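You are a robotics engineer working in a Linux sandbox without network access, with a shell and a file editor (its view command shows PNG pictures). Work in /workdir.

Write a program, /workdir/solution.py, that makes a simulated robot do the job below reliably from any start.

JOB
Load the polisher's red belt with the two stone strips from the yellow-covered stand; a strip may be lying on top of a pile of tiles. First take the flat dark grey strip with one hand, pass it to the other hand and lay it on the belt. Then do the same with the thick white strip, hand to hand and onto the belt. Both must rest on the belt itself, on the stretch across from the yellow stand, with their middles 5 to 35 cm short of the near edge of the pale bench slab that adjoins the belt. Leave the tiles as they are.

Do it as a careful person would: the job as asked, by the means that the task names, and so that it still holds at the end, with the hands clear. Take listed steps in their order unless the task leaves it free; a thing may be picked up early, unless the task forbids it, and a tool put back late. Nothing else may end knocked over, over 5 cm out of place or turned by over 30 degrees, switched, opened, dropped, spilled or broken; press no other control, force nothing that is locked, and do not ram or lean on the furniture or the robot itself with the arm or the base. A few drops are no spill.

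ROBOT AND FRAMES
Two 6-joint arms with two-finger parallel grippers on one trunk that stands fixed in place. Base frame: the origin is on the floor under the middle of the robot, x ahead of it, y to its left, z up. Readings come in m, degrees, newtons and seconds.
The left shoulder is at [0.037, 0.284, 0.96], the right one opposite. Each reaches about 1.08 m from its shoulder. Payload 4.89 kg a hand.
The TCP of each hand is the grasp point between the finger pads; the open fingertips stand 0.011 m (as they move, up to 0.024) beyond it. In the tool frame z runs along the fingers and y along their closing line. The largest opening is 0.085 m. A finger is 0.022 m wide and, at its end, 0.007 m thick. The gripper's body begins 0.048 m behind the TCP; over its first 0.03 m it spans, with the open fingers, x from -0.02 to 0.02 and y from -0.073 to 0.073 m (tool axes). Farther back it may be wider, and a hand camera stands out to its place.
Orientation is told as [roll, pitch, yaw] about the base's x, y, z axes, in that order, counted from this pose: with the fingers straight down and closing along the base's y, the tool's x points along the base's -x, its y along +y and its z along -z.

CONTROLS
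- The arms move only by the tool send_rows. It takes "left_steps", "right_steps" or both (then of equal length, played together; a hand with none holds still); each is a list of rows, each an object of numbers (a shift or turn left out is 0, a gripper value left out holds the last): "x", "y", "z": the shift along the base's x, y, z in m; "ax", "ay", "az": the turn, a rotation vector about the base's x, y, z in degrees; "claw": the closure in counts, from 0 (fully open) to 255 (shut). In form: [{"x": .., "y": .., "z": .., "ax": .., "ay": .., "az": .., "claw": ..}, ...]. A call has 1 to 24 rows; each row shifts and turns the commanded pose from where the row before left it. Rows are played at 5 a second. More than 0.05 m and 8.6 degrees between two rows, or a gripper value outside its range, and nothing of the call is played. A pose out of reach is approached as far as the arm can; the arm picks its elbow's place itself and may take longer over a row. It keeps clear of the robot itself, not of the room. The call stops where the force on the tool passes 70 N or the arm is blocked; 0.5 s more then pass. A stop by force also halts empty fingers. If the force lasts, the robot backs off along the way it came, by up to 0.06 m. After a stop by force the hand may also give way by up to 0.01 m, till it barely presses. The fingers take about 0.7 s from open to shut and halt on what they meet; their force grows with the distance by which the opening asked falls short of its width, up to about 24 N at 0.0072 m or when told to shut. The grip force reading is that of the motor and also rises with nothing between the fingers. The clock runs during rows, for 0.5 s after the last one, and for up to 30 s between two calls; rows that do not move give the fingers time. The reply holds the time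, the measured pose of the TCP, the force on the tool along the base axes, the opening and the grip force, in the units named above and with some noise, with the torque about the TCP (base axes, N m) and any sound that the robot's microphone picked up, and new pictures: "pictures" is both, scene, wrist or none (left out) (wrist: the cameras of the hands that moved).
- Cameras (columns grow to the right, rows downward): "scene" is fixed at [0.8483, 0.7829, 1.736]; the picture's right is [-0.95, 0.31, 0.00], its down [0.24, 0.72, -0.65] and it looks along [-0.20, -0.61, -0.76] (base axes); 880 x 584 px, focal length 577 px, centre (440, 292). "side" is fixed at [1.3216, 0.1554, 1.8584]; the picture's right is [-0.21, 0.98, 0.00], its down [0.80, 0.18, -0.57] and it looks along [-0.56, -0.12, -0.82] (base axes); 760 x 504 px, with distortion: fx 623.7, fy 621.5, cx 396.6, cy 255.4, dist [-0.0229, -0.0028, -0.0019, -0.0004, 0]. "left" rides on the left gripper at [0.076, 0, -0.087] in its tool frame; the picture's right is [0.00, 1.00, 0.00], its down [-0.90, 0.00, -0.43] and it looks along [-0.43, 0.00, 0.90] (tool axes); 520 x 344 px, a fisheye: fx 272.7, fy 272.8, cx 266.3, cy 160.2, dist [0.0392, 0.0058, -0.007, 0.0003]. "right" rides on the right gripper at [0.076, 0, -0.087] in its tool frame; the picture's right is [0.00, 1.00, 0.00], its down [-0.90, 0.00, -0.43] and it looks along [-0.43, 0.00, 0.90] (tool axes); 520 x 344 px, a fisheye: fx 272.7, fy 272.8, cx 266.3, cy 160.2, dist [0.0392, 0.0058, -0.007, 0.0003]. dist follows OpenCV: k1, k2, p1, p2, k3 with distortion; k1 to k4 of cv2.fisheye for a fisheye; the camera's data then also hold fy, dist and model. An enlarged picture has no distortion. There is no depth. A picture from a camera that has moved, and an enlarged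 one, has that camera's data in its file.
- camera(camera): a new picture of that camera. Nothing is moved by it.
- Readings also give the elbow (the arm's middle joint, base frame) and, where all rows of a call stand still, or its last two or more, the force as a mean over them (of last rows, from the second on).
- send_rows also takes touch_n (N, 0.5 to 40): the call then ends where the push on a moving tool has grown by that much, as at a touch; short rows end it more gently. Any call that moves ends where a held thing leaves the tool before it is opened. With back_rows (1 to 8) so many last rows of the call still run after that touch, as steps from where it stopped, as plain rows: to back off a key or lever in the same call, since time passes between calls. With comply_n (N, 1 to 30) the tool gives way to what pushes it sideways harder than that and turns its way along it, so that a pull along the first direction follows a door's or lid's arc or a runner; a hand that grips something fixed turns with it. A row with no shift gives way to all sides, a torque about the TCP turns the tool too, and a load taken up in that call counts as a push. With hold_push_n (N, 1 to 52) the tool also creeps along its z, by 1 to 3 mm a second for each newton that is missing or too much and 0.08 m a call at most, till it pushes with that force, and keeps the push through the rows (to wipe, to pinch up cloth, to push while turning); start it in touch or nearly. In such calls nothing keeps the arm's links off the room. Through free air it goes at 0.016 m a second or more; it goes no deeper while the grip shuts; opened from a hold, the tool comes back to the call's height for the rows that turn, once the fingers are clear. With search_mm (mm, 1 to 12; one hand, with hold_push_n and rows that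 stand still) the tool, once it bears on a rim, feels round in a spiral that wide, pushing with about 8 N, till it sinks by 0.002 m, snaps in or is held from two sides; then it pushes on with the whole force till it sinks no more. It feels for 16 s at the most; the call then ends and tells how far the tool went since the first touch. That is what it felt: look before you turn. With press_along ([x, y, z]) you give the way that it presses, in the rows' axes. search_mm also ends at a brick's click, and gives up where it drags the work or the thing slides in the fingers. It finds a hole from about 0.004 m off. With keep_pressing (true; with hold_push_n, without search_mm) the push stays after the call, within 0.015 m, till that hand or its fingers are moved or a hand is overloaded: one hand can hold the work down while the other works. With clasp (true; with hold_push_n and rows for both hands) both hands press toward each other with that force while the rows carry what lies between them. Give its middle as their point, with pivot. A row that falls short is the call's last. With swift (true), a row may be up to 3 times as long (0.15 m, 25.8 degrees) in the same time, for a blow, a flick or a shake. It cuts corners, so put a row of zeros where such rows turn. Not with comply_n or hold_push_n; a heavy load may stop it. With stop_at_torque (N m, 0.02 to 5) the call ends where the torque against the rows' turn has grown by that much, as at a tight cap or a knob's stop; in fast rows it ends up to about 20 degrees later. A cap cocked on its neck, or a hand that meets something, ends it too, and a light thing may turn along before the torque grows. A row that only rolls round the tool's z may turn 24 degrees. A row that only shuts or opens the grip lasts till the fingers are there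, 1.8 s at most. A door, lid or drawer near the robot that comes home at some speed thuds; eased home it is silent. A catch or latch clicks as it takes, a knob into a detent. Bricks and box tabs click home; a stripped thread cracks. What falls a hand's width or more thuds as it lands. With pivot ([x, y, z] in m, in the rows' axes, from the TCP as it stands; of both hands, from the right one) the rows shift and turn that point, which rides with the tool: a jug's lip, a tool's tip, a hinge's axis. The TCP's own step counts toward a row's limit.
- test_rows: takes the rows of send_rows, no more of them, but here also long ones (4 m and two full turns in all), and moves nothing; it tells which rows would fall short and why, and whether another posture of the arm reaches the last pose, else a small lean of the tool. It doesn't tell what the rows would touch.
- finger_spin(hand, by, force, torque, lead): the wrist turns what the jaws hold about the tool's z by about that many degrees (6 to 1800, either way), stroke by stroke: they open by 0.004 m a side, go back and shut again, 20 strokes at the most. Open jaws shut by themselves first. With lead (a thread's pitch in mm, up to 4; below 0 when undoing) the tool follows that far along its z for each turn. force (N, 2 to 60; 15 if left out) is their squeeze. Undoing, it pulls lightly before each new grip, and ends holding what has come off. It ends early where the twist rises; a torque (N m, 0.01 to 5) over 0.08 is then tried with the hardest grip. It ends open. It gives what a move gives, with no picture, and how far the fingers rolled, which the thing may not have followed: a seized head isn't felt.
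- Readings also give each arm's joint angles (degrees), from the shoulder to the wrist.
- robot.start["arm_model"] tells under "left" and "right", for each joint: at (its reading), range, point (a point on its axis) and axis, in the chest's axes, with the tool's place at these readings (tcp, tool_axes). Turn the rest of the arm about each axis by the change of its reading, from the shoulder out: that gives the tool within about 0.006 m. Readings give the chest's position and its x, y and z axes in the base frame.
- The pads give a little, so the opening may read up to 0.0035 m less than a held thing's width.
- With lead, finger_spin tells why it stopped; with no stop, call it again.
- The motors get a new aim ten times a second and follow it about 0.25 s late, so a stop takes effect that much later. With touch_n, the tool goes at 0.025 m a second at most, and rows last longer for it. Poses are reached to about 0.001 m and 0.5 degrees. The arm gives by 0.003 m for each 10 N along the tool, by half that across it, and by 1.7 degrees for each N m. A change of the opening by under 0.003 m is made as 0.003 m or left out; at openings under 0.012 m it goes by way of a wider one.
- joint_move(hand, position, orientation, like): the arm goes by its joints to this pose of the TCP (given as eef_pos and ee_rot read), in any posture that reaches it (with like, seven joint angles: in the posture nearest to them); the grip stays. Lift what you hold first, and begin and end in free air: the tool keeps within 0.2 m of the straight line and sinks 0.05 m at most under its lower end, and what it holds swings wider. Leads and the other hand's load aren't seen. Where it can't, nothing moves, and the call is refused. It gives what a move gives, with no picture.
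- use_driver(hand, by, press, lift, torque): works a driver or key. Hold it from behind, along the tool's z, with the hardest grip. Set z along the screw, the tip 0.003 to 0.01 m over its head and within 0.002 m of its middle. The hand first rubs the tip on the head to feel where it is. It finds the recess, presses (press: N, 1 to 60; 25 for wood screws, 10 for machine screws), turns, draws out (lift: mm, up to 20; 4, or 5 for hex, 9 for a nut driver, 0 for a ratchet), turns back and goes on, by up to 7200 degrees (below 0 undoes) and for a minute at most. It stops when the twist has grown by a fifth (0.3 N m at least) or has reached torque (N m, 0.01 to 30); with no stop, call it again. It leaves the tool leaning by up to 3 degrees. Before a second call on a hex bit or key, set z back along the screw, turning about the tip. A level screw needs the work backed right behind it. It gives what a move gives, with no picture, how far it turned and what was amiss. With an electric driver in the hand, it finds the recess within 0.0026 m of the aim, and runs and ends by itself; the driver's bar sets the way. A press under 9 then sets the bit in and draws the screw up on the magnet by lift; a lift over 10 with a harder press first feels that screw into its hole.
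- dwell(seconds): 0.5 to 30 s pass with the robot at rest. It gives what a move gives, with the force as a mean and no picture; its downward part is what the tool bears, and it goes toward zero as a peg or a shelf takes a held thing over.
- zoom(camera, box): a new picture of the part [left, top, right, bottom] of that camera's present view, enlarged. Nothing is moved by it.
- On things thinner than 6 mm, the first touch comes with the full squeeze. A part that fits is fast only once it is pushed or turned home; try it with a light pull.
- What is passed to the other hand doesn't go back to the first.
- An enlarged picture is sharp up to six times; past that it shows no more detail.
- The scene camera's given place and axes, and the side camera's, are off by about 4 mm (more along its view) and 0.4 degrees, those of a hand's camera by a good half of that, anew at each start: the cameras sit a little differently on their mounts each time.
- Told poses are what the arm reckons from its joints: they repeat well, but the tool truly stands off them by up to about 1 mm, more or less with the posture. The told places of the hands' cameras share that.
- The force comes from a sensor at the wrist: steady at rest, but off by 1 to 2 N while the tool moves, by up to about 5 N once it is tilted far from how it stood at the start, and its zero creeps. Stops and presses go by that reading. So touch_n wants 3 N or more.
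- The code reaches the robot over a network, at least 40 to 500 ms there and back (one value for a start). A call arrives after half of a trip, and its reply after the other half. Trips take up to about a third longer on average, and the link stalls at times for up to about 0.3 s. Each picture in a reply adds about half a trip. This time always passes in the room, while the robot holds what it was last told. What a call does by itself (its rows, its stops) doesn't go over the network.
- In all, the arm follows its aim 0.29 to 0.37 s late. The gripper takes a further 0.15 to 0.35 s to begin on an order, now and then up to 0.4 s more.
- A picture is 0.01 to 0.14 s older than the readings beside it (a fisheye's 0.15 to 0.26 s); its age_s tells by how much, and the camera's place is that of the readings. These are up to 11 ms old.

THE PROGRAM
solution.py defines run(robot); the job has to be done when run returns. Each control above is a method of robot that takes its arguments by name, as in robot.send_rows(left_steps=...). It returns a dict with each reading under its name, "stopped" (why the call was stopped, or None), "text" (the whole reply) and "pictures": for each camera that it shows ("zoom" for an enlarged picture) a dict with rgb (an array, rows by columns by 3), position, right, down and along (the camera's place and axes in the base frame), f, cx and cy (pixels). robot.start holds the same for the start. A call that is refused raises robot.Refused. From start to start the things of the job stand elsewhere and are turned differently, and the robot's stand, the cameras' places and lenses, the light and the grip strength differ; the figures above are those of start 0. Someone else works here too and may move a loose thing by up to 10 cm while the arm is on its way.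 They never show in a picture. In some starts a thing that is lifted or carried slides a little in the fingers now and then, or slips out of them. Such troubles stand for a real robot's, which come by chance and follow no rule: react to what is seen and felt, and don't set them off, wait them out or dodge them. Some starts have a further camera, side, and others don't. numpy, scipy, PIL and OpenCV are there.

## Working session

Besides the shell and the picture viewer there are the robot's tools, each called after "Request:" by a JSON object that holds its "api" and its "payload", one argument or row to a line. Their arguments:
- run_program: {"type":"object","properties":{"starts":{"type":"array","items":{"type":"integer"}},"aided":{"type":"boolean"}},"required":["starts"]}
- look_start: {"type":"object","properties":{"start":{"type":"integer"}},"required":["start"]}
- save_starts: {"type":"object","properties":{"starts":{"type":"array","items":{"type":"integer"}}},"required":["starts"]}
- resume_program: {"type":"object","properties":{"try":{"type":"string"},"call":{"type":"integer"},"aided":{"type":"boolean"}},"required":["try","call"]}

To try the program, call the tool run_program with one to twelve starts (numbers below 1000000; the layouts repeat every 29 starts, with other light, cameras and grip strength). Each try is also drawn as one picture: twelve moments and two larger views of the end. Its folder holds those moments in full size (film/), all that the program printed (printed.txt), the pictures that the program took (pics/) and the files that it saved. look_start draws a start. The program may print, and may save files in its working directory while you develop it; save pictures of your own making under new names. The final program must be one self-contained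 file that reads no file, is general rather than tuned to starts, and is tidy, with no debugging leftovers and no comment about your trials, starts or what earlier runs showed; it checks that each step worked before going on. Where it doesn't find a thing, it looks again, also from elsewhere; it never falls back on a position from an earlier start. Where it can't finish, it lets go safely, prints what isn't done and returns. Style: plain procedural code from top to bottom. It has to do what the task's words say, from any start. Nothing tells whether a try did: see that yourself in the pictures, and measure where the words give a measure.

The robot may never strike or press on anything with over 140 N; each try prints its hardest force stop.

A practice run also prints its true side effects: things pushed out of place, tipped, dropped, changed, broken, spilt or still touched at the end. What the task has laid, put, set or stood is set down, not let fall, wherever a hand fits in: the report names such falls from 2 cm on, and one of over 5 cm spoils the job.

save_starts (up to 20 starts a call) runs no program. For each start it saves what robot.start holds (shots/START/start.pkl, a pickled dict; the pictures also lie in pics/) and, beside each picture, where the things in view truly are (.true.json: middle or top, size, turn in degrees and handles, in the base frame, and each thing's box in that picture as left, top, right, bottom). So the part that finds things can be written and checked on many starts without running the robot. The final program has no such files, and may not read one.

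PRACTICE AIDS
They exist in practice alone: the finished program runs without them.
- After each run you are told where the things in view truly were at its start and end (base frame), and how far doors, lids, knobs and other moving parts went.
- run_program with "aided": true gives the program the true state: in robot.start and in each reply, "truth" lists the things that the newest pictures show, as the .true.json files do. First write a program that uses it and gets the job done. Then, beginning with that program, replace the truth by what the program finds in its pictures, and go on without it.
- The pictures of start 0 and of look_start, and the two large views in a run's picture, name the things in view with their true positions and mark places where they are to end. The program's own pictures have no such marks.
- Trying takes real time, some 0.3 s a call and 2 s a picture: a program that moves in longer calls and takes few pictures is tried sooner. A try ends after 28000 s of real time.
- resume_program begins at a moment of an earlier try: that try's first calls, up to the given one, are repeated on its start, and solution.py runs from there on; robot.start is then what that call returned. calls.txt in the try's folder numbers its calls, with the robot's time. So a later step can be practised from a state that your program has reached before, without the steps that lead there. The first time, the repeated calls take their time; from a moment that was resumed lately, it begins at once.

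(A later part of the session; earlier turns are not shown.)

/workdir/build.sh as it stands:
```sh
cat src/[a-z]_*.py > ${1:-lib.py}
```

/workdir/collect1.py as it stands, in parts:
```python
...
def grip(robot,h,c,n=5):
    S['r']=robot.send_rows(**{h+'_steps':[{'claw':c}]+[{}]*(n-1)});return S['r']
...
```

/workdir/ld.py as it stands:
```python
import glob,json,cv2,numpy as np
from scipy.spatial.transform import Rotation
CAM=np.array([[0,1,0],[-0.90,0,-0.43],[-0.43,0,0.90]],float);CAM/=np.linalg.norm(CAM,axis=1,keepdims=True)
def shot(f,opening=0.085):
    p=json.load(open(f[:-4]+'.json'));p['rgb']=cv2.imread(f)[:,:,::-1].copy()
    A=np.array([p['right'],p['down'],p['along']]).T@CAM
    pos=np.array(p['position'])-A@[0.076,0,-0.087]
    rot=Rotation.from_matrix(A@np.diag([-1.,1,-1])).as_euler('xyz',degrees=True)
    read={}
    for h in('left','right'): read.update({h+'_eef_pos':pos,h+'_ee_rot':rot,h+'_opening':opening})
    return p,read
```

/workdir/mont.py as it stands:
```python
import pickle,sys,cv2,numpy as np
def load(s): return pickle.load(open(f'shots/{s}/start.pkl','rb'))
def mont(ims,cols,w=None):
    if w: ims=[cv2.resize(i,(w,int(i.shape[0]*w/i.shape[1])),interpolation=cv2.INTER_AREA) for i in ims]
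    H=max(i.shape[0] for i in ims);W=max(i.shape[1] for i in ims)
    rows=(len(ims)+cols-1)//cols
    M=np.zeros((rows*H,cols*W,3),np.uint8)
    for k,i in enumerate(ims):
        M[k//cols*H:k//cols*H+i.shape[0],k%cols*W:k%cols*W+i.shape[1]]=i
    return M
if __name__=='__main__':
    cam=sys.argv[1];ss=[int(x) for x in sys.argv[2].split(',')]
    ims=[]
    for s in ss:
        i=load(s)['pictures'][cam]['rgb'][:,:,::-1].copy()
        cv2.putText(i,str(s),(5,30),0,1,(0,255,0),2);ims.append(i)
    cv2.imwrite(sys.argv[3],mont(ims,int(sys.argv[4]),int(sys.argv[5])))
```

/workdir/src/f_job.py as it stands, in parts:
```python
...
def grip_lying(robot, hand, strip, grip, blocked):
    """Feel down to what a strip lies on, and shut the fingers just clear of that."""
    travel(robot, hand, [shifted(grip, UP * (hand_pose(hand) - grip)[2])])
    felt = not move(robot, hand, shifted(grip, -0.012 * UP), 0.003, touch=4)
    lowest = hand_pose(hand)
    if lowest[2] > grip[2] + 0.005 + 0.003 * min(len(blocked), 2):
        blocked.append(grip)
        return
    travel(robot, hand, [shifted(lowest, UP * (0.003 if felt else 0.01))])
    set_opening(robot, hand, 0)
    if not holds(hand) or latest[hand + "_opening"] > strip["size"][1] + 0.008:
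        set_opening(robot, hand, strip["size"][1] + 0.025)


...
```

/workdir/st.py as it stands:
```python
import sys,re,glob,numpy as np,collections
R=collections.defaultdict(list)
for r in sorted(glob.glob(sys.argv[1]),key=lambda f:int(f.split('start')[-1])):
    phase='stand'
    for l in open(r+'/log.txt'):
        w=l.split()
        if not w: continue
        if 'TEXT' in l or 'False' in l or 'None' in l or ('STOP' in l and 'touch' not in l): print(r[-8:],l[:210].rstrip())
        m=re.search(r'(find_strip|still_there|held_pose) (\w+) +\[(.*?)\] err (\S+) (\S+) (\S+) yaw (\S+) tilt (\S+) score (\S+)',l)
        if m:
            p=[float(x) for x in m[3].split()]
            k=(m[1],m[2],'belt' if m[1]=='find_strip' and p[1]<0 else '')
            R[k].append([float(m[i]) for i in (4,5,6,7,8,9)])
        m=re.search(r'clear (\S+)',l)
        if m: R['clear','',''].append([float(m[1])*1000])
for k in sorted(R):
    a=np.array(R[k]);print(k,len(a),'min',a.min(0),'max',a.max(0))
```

```bash
cd /workdir && python st.py 'runs/031_*'; grep -v 'set_opening.*0.085 ->' runs/031_start2008/log.txt | cut -c1-190 | sed -n 1,60p
```

```text
tart2008  180.1 pick_up False (0.1s)
('clear', '', '') 13 min [25.] max [25.]
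('find_strip', 'dark', '') 6 min [-3.2  -4.6  -6.   -0.5   0.    0.68] max [0.7  2.2  2.   0.5  0.   0.73]
('find_strip', 'dark', 'belt') 12 min [-3.   -3.1  -4.   -1.    0.    0.74] max [5.8 1.7 0.  0.5 0.  0.8]
('find_strip', 'white', '') 13 min [-2.2  -2.7  -8.   -0.5   0.    0.47] max [5.9  3.1  1.   0.5  0.   0.51]
('find_strip', 'white', 'belt') 6 min [-1.4  -3.   -4.   -0.5   0.    0.79] max [3.8  1.3  0.   0.   0.   0.84]
('held_pose', 'dark', '') 6 min [-1.   -1.   -5.    0.    0.    0.59] max [ 5.   -0.    1.    0.    3.    0.67]
('held_pose', 'white', '') 6 min [ 0.1  -1.   -4.9   0.    0.    0.57] max [ 3.   -0.    1.    0.    4.    0.62]
('still_there', 'dark', '') 6 min [-2.2  -2.5  -6.   -0.5   0.    0.66] max [8.3  0.2  2.   0.   0.   0.77]
('still_there', 'white', '') 7 min [ 0.8  -2.1  -8.   -0.5   0.    0.65] max [11.9   1.    1.    0.    0.    0.69]
   3.9 update_stand near [0.648 0.421 0.82 ] n 618 (0.0s)
  14.2 measure_belt edge [ 1.029 -0.466  0.83 ] yaw -0.4 (0.2s)
  14.2 plan_laying [ 0.789 -0.49   0.853 -0.355 18.   ] (0.0s)
  14.2 plan_laying [ 0.789 -0.44   0.853 -0.355 18.   ] (0.0s)
  30.4 update_stand near [0.645 0.432 0.8  ] n 827 (0.1s)
  30.4 find_strip dark  [ 0.685  0.344  0.8   97.     0.   ] err -0.7 -4.6 -6.0 yaw 0.0 tilt 0 score 0.73 (2.8s)
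  30.4 find_strip white [0.875 0.365 0.977 0.    0.   ] err 5.6 0.2 -7.0 yaw 0.0 tilt 0 score 0.49 (2.9s)
  30.4 plan_pick off 0.030 lean 18 grip [ 0.688  0.314  0.82  97.    18.   ] shift [-0.07  0.  ] clear 0.025 (1.0s)
  44.3 set_opening left 0.045 -> 0.0451 0.1 at [ 0.617  0.315  1.13  97.208 17.9  ] (0.0s)
  60.8 still_there dark  [ 0.68   0.352  0.8   97.     0.   ] err 8.3 -0.9 -6.0 yaw 0.0 tilt 0 score 0.77 (0.0s)
  62.1   STOP send_rows stopped in row 22 (left hand): touch [('left', [0.6837, 0.323, 0.8242], [-1.5, 0.2, 1.6])]
  70.7 set_opening left 0.000 -> 0.0199 24.6 at [ 0.683  0.323  0.827 96.961 17.8  ] (0.0s)
  70.7 grip_lying planned [ 0.684  0.323  0.82  97.    18.   ] (0.0s)
  76.9 pick_up True (0.1s)
  91.1 held_pose dark  [  0.52    0.004   1.09  -90.      0.   ] err 4.0 -0.0 0.0 yaw 0.0 tilt 0 score 0.59 (0.1s)
  96.3 set_opening right 0.045 -> 0.0451 0.0 at [ 0.52  -0.047  1.174 90.    18.1  ] (0.0s)
 102.4 set_opening right 0.000 -> 0.0199 24.7 at [ 0.52  -0.026  1.108 89.969 17.9  ] (0.0s)
 104.7 set_opening left 0.045 -> 0.0455 0.0 at [  0.52    0.029   1.111 -89.993  18.   ] (0.0s)
 110.2 hand_over True (0.2s)
 116.4   STOP send_rows stopped in row 18 (right hand): touch [('right', [0.7885, -0.4906, 0.8572], [0.2, -0.5, 1.3])]
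 123.4 set_opening right 0.030 -> 0.0304 0.0 at [ 0.788 -0.491  0.857 -0.362 18.   ] (0.0s)
 135.9 find_strip dark  [ 0.828 -0.492  0.836 -0.5    0.   ] err 5.1 -1.0 0.0 yaw -0.5 tilt 0 score 0.77 (0.2s)
 135.9 lies_right True (0.0s)
 152.4 update_stand near [0.647 0.433 0.796] n 846 (0.1s)
 152.4 find_strip white [0.874 0.365 0.976 0.    0.   ] err 5.3 -0.4 -8.0 yaw 0.0 tilt 0 score 0.50 (3.0s)
 152.4 plan_pick off 0.030 lean 18 grip [ 0.844  0.365  0.987  0.    18.   ] shift [0. 0.] clear 0.025 (0.4s)
 161.2 set_opening left 0.051 -> 0.0511 0.1 at [ 0.845  0.365  1.129 -0.231 18.1  ] (0.0s)
 166.8 still_there white [0.88  0.365 0.976 0.    0.   ] err 11.3 0.4 -8.0 yaw 0.0 tilt 0 score 0.68 (0.0s)
 174.3   STOP send_rows stopped in row 4 (left hand): touch [('left', [0.8498, 0.3651, 0.992], [0.5, 0.1, 0.6])]
 175.8 grip_lying planned [ 0.85   0.365  0.987  0.    18.   ] (0.0s)
 180.1 pick_up False (0.1s)
 196.1 update_stand near [0.647 0.434 0.796] n 864 (0.1s)
 196.1 find_strip white [0.875 0.364 0.976 0.    0.   ] err 5.9 -0.9 -8.0 yaw 0.0 tilt 0 score 0.50 (3.0s)
 196.1 plan_pick off 0.030 lean 18 grip [ 0.845  0.364  0.987 -0.    18.   ] shift [0. 0.] clear 0.025 (0.5s)
 213.2 set_opening left 0.051 -> 0.0511 0.0 at [ 0.845  0.364  1.131 -0.169 18.   ] (0.0s)
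 218.8 still_there white [0.881 0.365 0.976 0.    0.   ] err 11.9 0.1 -8.0 yaw 0.0 tilt 0 score 0.68 (0.0s)
 226.3   STOP send_rows stopped in row 4 (left hand): touch [('left', [0.8504, 0.3652, 0.9921], [0.1, 0.2, 0.2])]
 231.3 set_opening left 0.000 -> 0.0259 24.9 at [ 0.85   0.365  0.995  0.2   18.1  ] (0.0s)
 231.3 grip_lying planned [ 0.851  0.365  0.987  0.    18.   ] (0.0s)
 235.6 pick_up True (0.1s)
 247.1 held_pose white [  0.52   0.01   1.09 -90.    -0.5 ] err 2.0 -0.0 1.0 yaw 0.0 tilt 0 score 0.57 (0.1s)
 252.1 set_opening right 0.051 -> 0.0511 0.1 at [ 0.519 -0.042  1.164 90.132 18.5  ] (0.0s)
 258.4 set_opening right 0.000 -> 0.0259 25.2 at [ 0.52  -0.02   1.098 90.032 18.5  ] (0.0s)
 260.9 set_opening left 0.051 -> 0.0514 0.1 at [  0.52    0.03    1.1   -90.061  17.9  ] (0.0s)
 266.2 hand_over True (0.2s)
 273.0   STOP send_rows stopped in row 19 (right hand): touch [('right', [0.7895, -0.4405, 0.8568], [0.5, -0.5, 0.9])]
 280.6 set_opening right 0.036 -> 0.0357 0.1 at [ 0.789 -0.44   0.856 -0.2   18.   ] (0.0s)
 293.9 find_strip dark  [ 0.828 -0.492  0.836 -0.5    0.   ] err 5.3 -0.9 0.0 yaw -0.5 tilt 0 score 0.75 (0.2s)
 293.9 find_strip white [ 0.823 -0.441  0.845 -0.5    0.   ] err 2.8 -1.0 0.0 yaw -0.5 tilt 0 score 0.79 (0.2s)
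 293.9 lies_right True (0.0s)
 293.9 lies_right True (0.0s)
```

```bash
cd /workdir && python - <<'EOF'
def sub(f,a,b):
    s=open(f).read();assert s.count(a)==1,(f,a,s.count(a));open(f,'w').write(s.replace(a,b))
sub('src/f_job.py','if lowest[2] > grip[2] + 0.005 + 0.003 * min(len(blocked), 2):','if lowest[2] > grip[2] + 0.45 * strip["size"][2] + 0.003 * min(len(blocked), 2):')
EOF
sh build.sh; sh build.sh solution.py; cp solution.py v/final_v3.py; md5sum solution.py; wc -l solution.py; awk 'length>120' solution.py; grep -nE 'truth|open\(|pickle|DEBUG|imwrite|start [0-9]' solution.py; python -m pyflakes solution.py 2>&1 | head
```

```text
5df98f7f74c05a701ccaa2645ea74fd9  solution.py
825 solution.py
python3.13: No module named pyflakes
```

Request:
{"api": "run_program", "payload": {
  "starts": [3001,3002,3003,3004,3005,3006,3007,3008,3009,3010,3011,3012]
}}

```text
start 3001: the program ran to its end; ended at 251 s after 139 calls; force stops 0; side effects: none; picture: runs/032_start3001/film.png
truly, at the start (base frame, m): broken stone strip middle [0.684, 0.391, 0.806], turned 75.0 degrees; start of the belt top [0.8, -0.406, 0.83], turned -90.0 degrees; stone strip middle [0.869, 0.415, 0.984], turned 0.0 degrees
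truly, at the end (base frame, m): broken stone strip middle [0.824, -0.443, 0.836], turned 180.0 degrees; start of the belt top [0.8, -0.406, 0.83], turned -90.0 degrees; stone strip middle [0.822, -0.393, 0.845], turned 180.0 degrees
truly, parts that move: near guide roller turns from 0 (shut) to 360 (open) degrees: 0 at the start, 0 to 0 on the way, 0 at the end
Both strips lie on the belt.

start 3002: the program ran to its end; ended at 289 s after 154 calls; force stops 0; side effects: none; picture: runs/032_start3002/film.png
truly, at the start (base frame, m): broken stone strip middle [0.739, 0.333, 0.806], turned -86.0 degrees; start of the belt top [0.85, -0.456, 0.83], turned -90.0 degrees; stone strip middle [0.919, 0.365, 0.984], turned 0.0 degrees
truly, at the end (base frame, m): broken stone strip middle [0.876, -0.493, 0.836], turned -1.0 degrees; start of the belt top [0.85, -0.456, 0.83], turned -90.0 degrees; stone strip middle [0.873, -0.442, 0.845], turned 180.0 degrees
truly, parts that move: far guide roller turns from 0 (shut) to 360 (open) degrees: 0 at the start, 0 to 0 on the way, 0 at the end; near guide roller turns from 0 (shut) to 360 (open) degrees: 0 at the start, 0 to 0 on the way, 0 at the end
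Both strips lie on the belt.

start 3003: the program ran to its end; ended at 303 s after 159 calls; force stops 0; side effects: none; picture: runs/032_start3003/film.png
truly, at the start (base frame, m): broken stone strip middle [0.192, 0.713, 0.806], turned -37.0 degrees; start of the belt top [0.853, 0.208, 0.83], turned -45.0 degrees; stone strip middle [0.321, 0.837, 0.984], turned 45.0 degrees; raw tile middle [0.316, 0.841, 0.964], turned -40.0 degrees; raw tile middle [0.323, 0.846, 0.954], turned -42.0 degrees; raw tile middle [0.319, 0.845, 0.944], turned -43.0 degrees; raw tile middle [0.316, 0.844, 0.934], turned -42.0 degrees; raw tile middle [0.314, 0.842, 0.924], turned -43.0 degrees; raw tile middle [0.322, 0.848, 0.914], turned -43.0 degrees; raw tile middle [0.322, 0.844, 0.904], turned -42.0 degrees; raw tile middle [0.319, 0.84, 0.894], turned -44.0 degrees; raw tile middle [0.318, 0.839, 0.884], turned -42.0 degrees; raw tile middle [0.324, 0.846, 0.874], turned -41.0 degrees; raw tile middle [0.32, 0.844, 0.864], turned -40.0 degrees; raw tile middle [0.318, 0.843, 0.854], turned -41.0 degrees; raw tile middle [0.316, 0.839, 0.845], turned -41.0 degrees
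truly, at the end (base frame, m): broken stone strip middle [0.848, 0.154, 0.836], turned 45.0 degrees; start of the belt top [0.853, 0.208, 0.83], turned -45.0 degrees; stone strip middle [0.812, 0.187, 0.845], turned -135.0 degrees
truly, parts that move: near guide roller turns from 0 (shut) to 360 (open) degrees: 0 at the start, 0 to 0 on the way, 0 at the end; tail drum turns from 0 (shut) to 360 (open) degrees: 0 at the start, 0 to 0 on the way, 0 at the end
Both strips lie on the belt.

start 3004: the program ran to its end; ended at 123 s after 81 calls; force stops 0; side effects: broken strip on the floor; broken strip was dropped, not set down; broken stone strip was let fall 81 cm into its place; picture: runs/032_start3004/film.png
truly, at the start (base frame, m): broken stone strip middle [0.732, 0.47, 0.806], turned -84.0 degrees; start of the belt top [0.85, -0.356, 0.83], turned -90.0 degrees; stone strip middle [0.919, 0.465, 0.984], turned 0.0 degrees
truly, at the end (base frame, m): broken stone strip middle [0.566, 0.478, 0.017], turned 116.0 degrees; start of the belt top [0.85, -0.356, 0.83], turned -90.0 degrees; stone strip middle [0.919, 0.465, 0.984], turned 0.0 degrees; raw tile middle [0.918, 0.471, 0.964], turned -85.0 degrees; raw tile middle [0.927, 0.47, 0.954], turned -87.0 degrees; raw tile middle [0.923, 0.472, 0.944], turned -88.0 degrees; raw tile middle [0.921, 0.473, 0.934], turned -87.0 degrees; raw tile middle [0.918, 0.473, 0.924], turned -88.0 degrees; raw tile middle [0.927, 0.471, 0.914], turned -88.0 degrees; raw tile middle [0.924, 0.469, 0.904], turned -88.0 degrees; raw tile middle [0.919, 0.469, 0.894], turned -89.0 degrees; raw tile middle [0.918, 0.468, 0.884], turned -87.0 degrees; raw tile middle [0.927, 0.469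, 0.874], turned -86.0 degrees; raw tile middle [0.923, 0.47, 0.864], turned -85.0 degrees; raw tile middle [0.921, 0.47, 0.854], turned -86.0 degrees; raw tile middle [0.917, 0.469, 0.845], turned -86.0 degrees
Stopped: the dark grey strip was not found on the stand. Not done, or not checked: laying the dark grey strip and the white strip on the belt.

start 3005: the program ran to its end; ended at 269 s after 128 calls; force stops 0; side effects: none; picture: runs/032_start3005/film.png
truly, at the start (base frame, m): broken stone strip middle [0.667, 0.356, 0.806], turned -100.0 degrees; start of the belt top [0.8, -0.456, 0.83], turned -90.0 degrees; stone strip middle [0.869, 0.365, 0.984], turned 0.0 degrees
truly, at the end (base frame, m): broken stone strip middle [0.823, -0.489, 0.836], turned -1.0 degrees; start of the belt top [0.8, -0.456, 0.83], turned -90.0 degrees; stone strip middle [0.825, -0.44, 0.845], turned -180.0 degrees
truly, parts that move: far guide roller turns from 0 (shut) to 360 (open) degrees: 0 at the start, 0 to 0 on the way, 0 at the end; near guide roller turns from 0 (shut) to 360 (open) degrees: 0 at the start, 0 to 0 on the way, 0 at the end
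Both strips lie on the belt.

start 3006: the program ran to its end; ended at 236 s after 128 calls; force stops 0; side effects: none; picture: runs/032_start3006/film.png
truly, at the start (base frame, m): broken stone strip middle [0.698, 0.402, 0.806], turned -89.0 degrees; start of the belt top [0.8, -0.406, 0.83], turned -90.0 degrees; stone strip middle [0.869, 0.415, 0.984], turned 0.0 degrees; raw tile middle [0.868, 0.421, 0.964], turned -85.0 degrees; raw tile middle [0.877, 0.42, 0.954], turned -87.0 degrees; raw tile middle [0.873, 0.422, 0.944], turned -88.0 degrees; raw tile middle [0.871, 0.423, 0.934], turned -87.0 degrees; raw tile middle [0.868, 0.423, 0.924], turned -88.0 degrees; raw tile middle [0.877, 0.421, 0.914], turned -88.0 degrees; raw tile middle [0.874, 0.419, 0.904], turned -88.0 degrees; raw tile middle [0.869, 0.419, 0.894], turned -89.0 degrees; raw tile middle [0.868, 0.418, 0.884], turned -87.0 degrees; raw tile middle [0.877, 0.419, 0.874], turned -86.0 degrees; raw tile middle [0.873, 0.42, 0.864], turned -85.0 degrees; raw tile middle [0.871, 0.42, 0.854], turned -86.0 degrees; raw tile middle [0.867, 0.419, 0.845], turned -86.0 degrees
truly, at the end (base frame, m): broken stone strip middle [0.82, -0.438, 0.836], turned 0.0 degrees; start of the belt top [0.8, -0.406, 0.83], turned -90.0 degrees; stone strip middle [0.82, -0.388, 0.845], turned 180.0 degrees
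truly, parts that move: far guide roller turns from 0 (shut) to 360 (open) degrees: 0 at the start, 0 to 0 on the way, 0 at the end; near guide roller turns from 0 (shut) to 360 (open) degrees: 0 at the start, 0 to 0 on the way, 0 at the end
Both strips lie on the belt.

start 3007: the program ran to its end; ended at 223 s after 127 calls; force stops 0; side effects: none; picture: runs/032_start3007/film.png
truly, at the start (base frame, m): broken stone strip middle [0.721, 0.421, 0.806], turned -76.0 degrees; start of the belt top [0.85, -0.406, 0.83], turned -90.0 degrees; stone strip middle [0.919, 0.415, 0.984], turned 0.0 degrees
truly, at the end (base frame, m): broken stone strip middle [0.876, -0.439, 0.836], turned -180.0 degrees; start of the belt top [0.85, -0.406, 0.83], turned -90.0 degrees; stone strip middle [0.878, -0.39, 0.845], turned -179.0 degrees
truly, parts that move: far guide roller turns from 0 (shut) to 360 (open) degrees: 0 at the start, 0 to 0 on the way, 0 at the end; near guide roller turns from 0 (shut) to 360 (open) degrees: 0 at the start, 0 to 0 on the way, 0 at the end
Both strips lie on the belt.

start 3008: the program ran to its end; ended at 235 s after 128 calls; force stops 0; side effects: none; picture: runs/032_start3008/film.png
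truly, at the start (base frame, m): broken stone strip middle [0.676, 0.395, 0.806], turned 101.0 degrees; start of the belt top [0.8, -0.406, 0.83], turned -90.0 degrees; stone strip middle [0.869, 0.415, 0.984], turned 0.0 degrees; raw tile middle [0.868, 0.422, 0.964], turned -85.0 degrees; raw tile middle [0.877, 0.42, 0.954], turned -87.0 degrees; raw tile middle [0.873, 0.422, 0.944], turned -88.0 degrees; raw tile middle [0.871, 0.424, 0.934], turned -87.0 degrees; raw tile middle [0.868, 0.424, 0.924], turned -88.0 degrees; raw tile middle [0.877, 0.422, 0.914], turned -88.0 degrees; raw tile middle [0.874, 0.419, 0.904], turned -87.0 degrees; raw tile middle [0.869, 0.419, 0.894], turned -89.0 degrees; raw tile middle [0.868, 0.418, 0.884], turned -87.0 degrees; raw tile middle [0.877, 0.419, 0.874], turned -86.0 degrees; raw tile middle [0.873, 0.421, 0.864], turned -85.0 degrees; raw tile middle [0.871, 0.421, 0.854], turned -86.0 degrees; raw tile middle [0.867, 0.419, 0.845], turned -86.0 degrees
truly, at the end (base frame, m): broken stone strip middle [0.828, -0.439, 0.836], turned 180.0 degrees; start of the belt top [0.8, -0.406, 0.83], turned -90.0 degrees; stone strip middle [0.827, -0.389, 0.845], turned -180.0 degrees
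truly, parts that move: near guide roller turns from 0 (shut) to 360 (open) degrees: 0 at the start, 0 to 0 on the way, 0 at the end
Both strips lie on the belt.

start 3009: the program ran to its end; ended at 241 s after 127 calls; force stops 0; side effects: none; picture: runs/032_start3009/film.png
truly, at the start (base frame, m): broken stone strip middle [0.681, 0.391, 0.806], turned 102.0 degrees; start of the belt top [0.8, -0.406, 0.83], turned -90.0 degrees; stone strip middle [0.869, 0.415, 0.984], turned 0.0 degrees; raw tile middle [0.868, 0.421, 0.964], turned -85.0 degrees
truly, at the end (base frame, m): broken stone strip middle [0.822, -0.442, 0.836], turned -180.0 degrees; start of the belt top [0.8, -0.406, 0.83], turned -90.0 degrees; stone strip middle [0.823, -0.393, 0.845], turned 180.0 degrees
truly, parts that move: far guide roller turns from 0 (shut) to 360 (open) degrees: 0 at the start, 0 to 0 on the way, 0 at the end; near guide roller turns from 0 (shut) to 360 (open) degrees: 0 at the start, 0 to 0 on the way, 0 at the end
Both strips lie on the belt.

start 3010: the program ran to its end; ended at 241 s after 131 calls; force stops 0; side effects: none; picture: runs/032_start3010/film.png
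truly, at the start (base frame, m): broken stone strip middle [0.693, 0.42, 0.806], turned -83.0 degrees; start of the belt top [0.8, -0.406, 0.83], turned -90.0 degrees; stone strip middle [0.869, 0.415, 0.984], turned 0.0 degrees
truly, at the end (base frame, m): broken stone strip middle [0.818, -0.44, 0.836], turned 0.0 degrees; start of the belt top [0.8, -0.406, 0.83], turned -90.0 degrees; stone strip middle [0.818, -0.391, 0.845], turned 180.0 degrees
truly, parts that move: far guide roller turns from 0 (shut) to 360 (open) degrees: 0 at the start, 0 to 0 on the way, 0 at the end; near guide roller turns from 0 (shut) to 360 (open) degrees: 0 at the start, 0 to 0 on the way, 0 at the end
Both strips lie on the belt.

start 3011: the program ran to its end; ended at 233 s after 128 calls; force stops 0; side effects: none; picture: runs/032_start3011/film.png
truly, at the start (base frame, m): broken stone strip middle [0.707, 0.397, 0.806], turned -86.0 degrees; start of the belt top [0.8, -0.406, 0.83], turned -90.0 degrees; stone strip middle [0.869, 0.415, 0.984], turned 0.0 degrees
truly, at the end (base frame, m): broken stone strip middle [0.827, -0.444, 0.836], turned 0.0 degrees; start of the belt top [0.8, -0.406, 0.83], turned -90.0 degrees; stone strip middle [0.824, -0.394, 0.845], turned -180.0 degrees
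truly, parts that move: far guide roller turns from 0 (shut) to 360 (open) degrees: 0 at the start, 0 to 0 on the way, 0 at the end; near guide roller turns from 0 (shut) to 360 (open) degrees: 0 at the start, 0 to 0 on the way, 0 at the end
Both strips lie on the belt.

start 3012: the program ran to its end; ended at 235 s after 127 calls; force stops 0; side effects: none; picture: runs/032_start3012/film.png
truly, at the start (base frame, m): broken stone strip middle [0.674, 0.435, 0.806], turned 77.0 degrees; start of the belt top [0.8, -0.406, 0.83], turned -90.0 degrees; stone strip middle [0.869, 0.415, 0.984], turned 0.0 degrees
truly, at the end (base frame, m): broken stone strip middle [0.822, -0.443, 0.836], turned 180.0 degrees; start of the belt top [0.8, -0.406, 0.83], turned -90.0 degrees; stone strip middle [0.823, -0.392, 0.845], turned 179.0 degrees
truly, parts that move: far guide roller turns from 0 (shut) to 360 (open) degrees: 0 at the start, 0 to 0 on the way, 0 at the end; near guide roller turns from 0 (shut) to 360 (open) degrees: 0 at the start, 0 to 0 on the way, 0 at the end
Both strips lie on the belt.
```

```bash
cd /workdir && cat runs/032_start3004/calls.txt | sed -n 25,60p | tr '\n' ';'; echo; ls runs/032_start3004 runs/032_start3004/pics runs/032_start3004/film | tr '\n' ' '; cat runs/032_start3004/printed.txt
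```

```text
25 26.5 s send_rows;26 27.6 s dwell;27 27.7 s camera;28 34.7 s test_rows;29 39.1 s send_rows;30 41.4 s send_rows;31 51.5 s send_rows;32 52.6 s send_rows;33 56.1 s send_rows;34 57.2 s dwell;35 57.3 s camera;36 58.2 s send_rows;37 63.8 s send_rows;38 64.7 s send_rows;39 67.0 s send_rows;40 67.9 s send_rows;41 69.5 s send_rows;42 71.0 s dwell;43 72.0 s send_rows;44 75.3 s send_rows;45 78.0 s send_rows;46 81.6 s send_rows;47 82.6 s dwell;48 82.7 s camera;49 84.5 s send_rows;50 85.6 s dwell;51 85.7 s camera;52 88.1 s send_rows;53 89.2 s dwell;54 89.3 s camera;55 91.0 s send_rows;56 92.1 s dwell;57 92.2 s camera;58 97.2 s send_rows;59 98.3 s dwell;60 98.4 s camera;
runs/032_start3004: calls.txt film film.png pics printed.txt solution.py  runs/032_start3004/film: 00_0s.png 01_11s.png 02_17s.png 03_35s.png 04_51s.png 05_57s.png 06_69s.png 07_75s.png 08_88s.png 09_105s.png 10_114s.png 11_123s.png  runs/032_start3004/pics: 000_left.json 000_left.png 000_right.json 000_right.png 000_scene.json 000_scene.png 000_side.json 000_side.png 003_left.json 003_left.png 007_right.json 007_right.png 010_right.json 010_right.png 014_right.json 014_right.png 021_left.json 021_left.png 024_left.json 024_left.png 028_left.json 028_left.png 031_left.json 031_left.png 043_left.json 043_left.png 060_left.json 060_left.png 063_left.json 063_left.png 067_left.json 067_left.png 070_left.json 070_left.png 074_left.json 074_left.png 077_left.json 077_left.png 081_left.json 081_left.png 084_left.json 084_left.png 088_left.json 088_left.png 091_left.json 091_left.png 095_left.json 095_left.png 098_left.json 098_left.png Stopped: the dark grey strip was not found on the stand. Not done, or not checked: laying the dark grey strip and the white strip on the belt.
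```

View /workdir/runs/032_start3004/film.png

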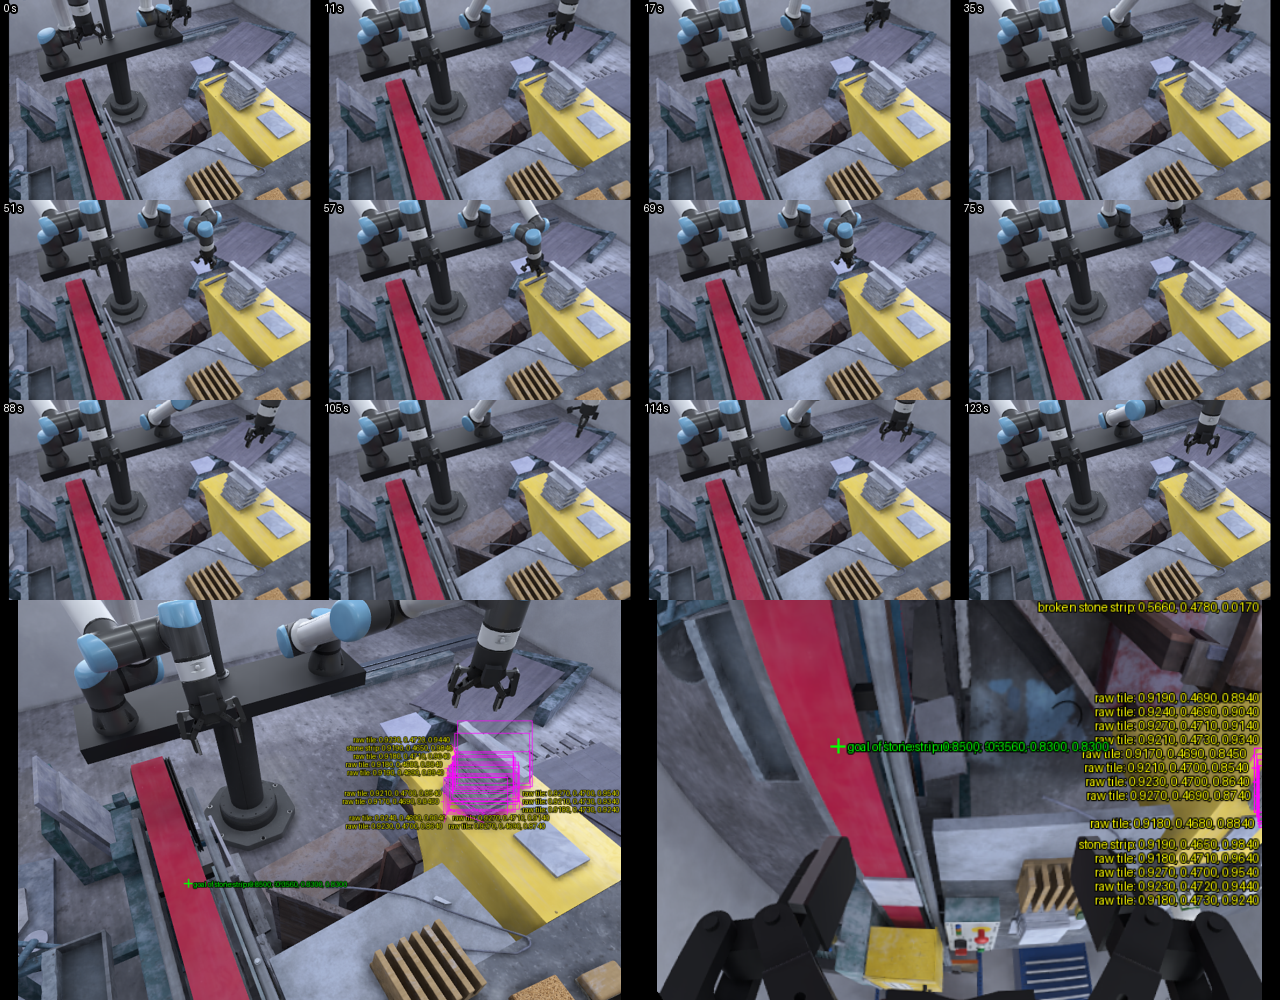

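```bash
cd /workdir && grep -v 'set_opening.*0.085 ->' runs/026_start124/log.txt | cut -c1-180 | sed -n 5,22p
grep -h 'plan_pick' runs/01[016]_*/log.txt runs/026_*/log.txt runs/031_*/log.txt | sed 's/.*plan_pick//; s/grip.*shift/shift/; s/(.*//' | sort | uniq -c | sort -rn
python - <<'EOF'
from ld import *
from mont import mont
F=['runs/032_start3004/pics/%s_left.png'%n for n in('021','028','043','060')]
cv2.imwrite('v/m1.png',mont([cv2.imread(f) for f in F],4,480))
EOF
```

```text
  32.6 update_stand near [0.64 0.43 0.81] n 724 (0.2s)
  32.6 find_strip dark  [ 0.687  0.373  0.806 72.5    0.   ] err 0.4 -1.0 -0.0 yaw 0.5 tilt 0 score 0.63 (4.7s)
  32.6 find_strip white [0.869 0.365 0.984 0.    0.   ] err -0.3 -0.4 -0.0 yaw 0.0 tilt 0 score 0.48 (4.9s)
  32.6 plan_pick off 0.030 lean 18 grip [ 0.678  0.344  0.826 72.5   18.   ] shift [-0.05  0.05] clear 0.025 (1.8s)
  50.8 set_opening left 0.045 -> 0.0451 0.0 at [ 0.629  0.394  1.14  72.531 18.2  ] (0.0s)
  67.8 still_there dark  [ 0.687  0.376  0.806 72.     0.   ] err 3.4 -0.2 -0.0 yaw 0.0 tilt 0 score 0.75 (0.0s)
  69.4   STOP send_rows stopped in row 24 (left hand): touch [('left', [0.6784, 0.3475, 0.824], [1.2, 0.4, 0.8])]
  78.8 set_opening left 0.000 -> 0.0199 40.5 at [ 0.678  0.348  0.827 72.069 17.8  ] (0.0s)
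  78.8 grip_lying planned [ 0.678  0.348  0.826 72.    18.   ] (0.0s)
  80.0   STOP send_rows stopped in row 5 (left hand): the held thing left the tool [('left', [0.6308, 0.3912, 0.8866], [0.7, -0.1, -0.2])]
  80.0   TEXT send_rows stopped in row 5 (left hand): the held thing left the tool; the commanded pose is now the measured one
  88.3 pick_up False (0.1s)
 106.6 update_stand near [0.64  0.431 0.806] n 762 (0.2s)
 106.6 find_strip dark  [ 0.667  0.391  0.807 81.     0.   ] err 0.4 -0.7 1.0 yaw 0.0 tilt 0 score 0.63 (3.6s)
 106.6 find_strip white [0.87  0.365 0.984 0.    0.   ] err 1.2 -0.5 -0.0 yaw 0.0 tilt 0 score 0.48 (3.9s)
 106.6 plan_pick off 0.045 lean 18 grip [ 0.66   0.347  0.827 81.    18.   ] shift [0. 0.] clear 0.025 (1.6s)
 122.6 set_opening left 0.045 -> 0.0449 0.0 at [ 0.66   0.346  1.14  80.8   17.8  ] (0.0s)
 136.9 still_there dark  [ 0.665  0.391  0.807 81.     0.   ] err -0.5 0.4 1.0 yaw 0.0 tilt 0 score 0.66 (0.0s)
     68  off 0.030 lean 18 shift [0. 0.] clear 0.025 
     12  off 0.030 lean 18 shift [-0.07  0.  ] clear 0.025 
     11  off 0.030 lean 18 shift [-0.05  0.05] clear 0.025 
      2  off 0.075 lean 26 shift [-0.07  0.  ] clear 0.021 
      2  off 0.075 lean 18 shift [0. 0.] clear 0.025 
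      2  off 0.075 lean 18 shift [-0.05  0.05] clear 0.025 
      2  off 0.060 lean 18 shift [0. 0.] clear 0.025 
      2  off 0.045 lean 18 shift [-0.07  0.  ] clear 0.024 
      2  off 0.030 lean 18 shift [0. 0.] clear 0.024 
      2  off 0.030 lean 18 shift [0. 0.] clear 0.006 
      1  off 0.075 lean 34 shift [0. 0.] clear 0.018 
      1  off 0.075 lean 26 shift [0. 0.] clear 0.025 
      1  off 0.075 lean 26 shift [0. 0.] clear 0.021 
      1  off 0.060 lean 18 shift [0. 0.] clear 0.024 
      1  off 0.060 lean 18 shift [-0.07  0.  ] clear 0.025 
      1  off 0.060 lean 18 shift [-0.07  0.  ] clear 0.024 
      1  off 0.045 lean 18 shift [0. 0.] clear 0.025 
      1  off 0.045 lean 18 shift [0. 0.] clear 0.024 
      1  off 0.045 lean 18 shift [-0.07  0.  ] clear 0.025 
      1  off 0.045 lean 18 shift [-0.05  0.05] clear 0.025 
```

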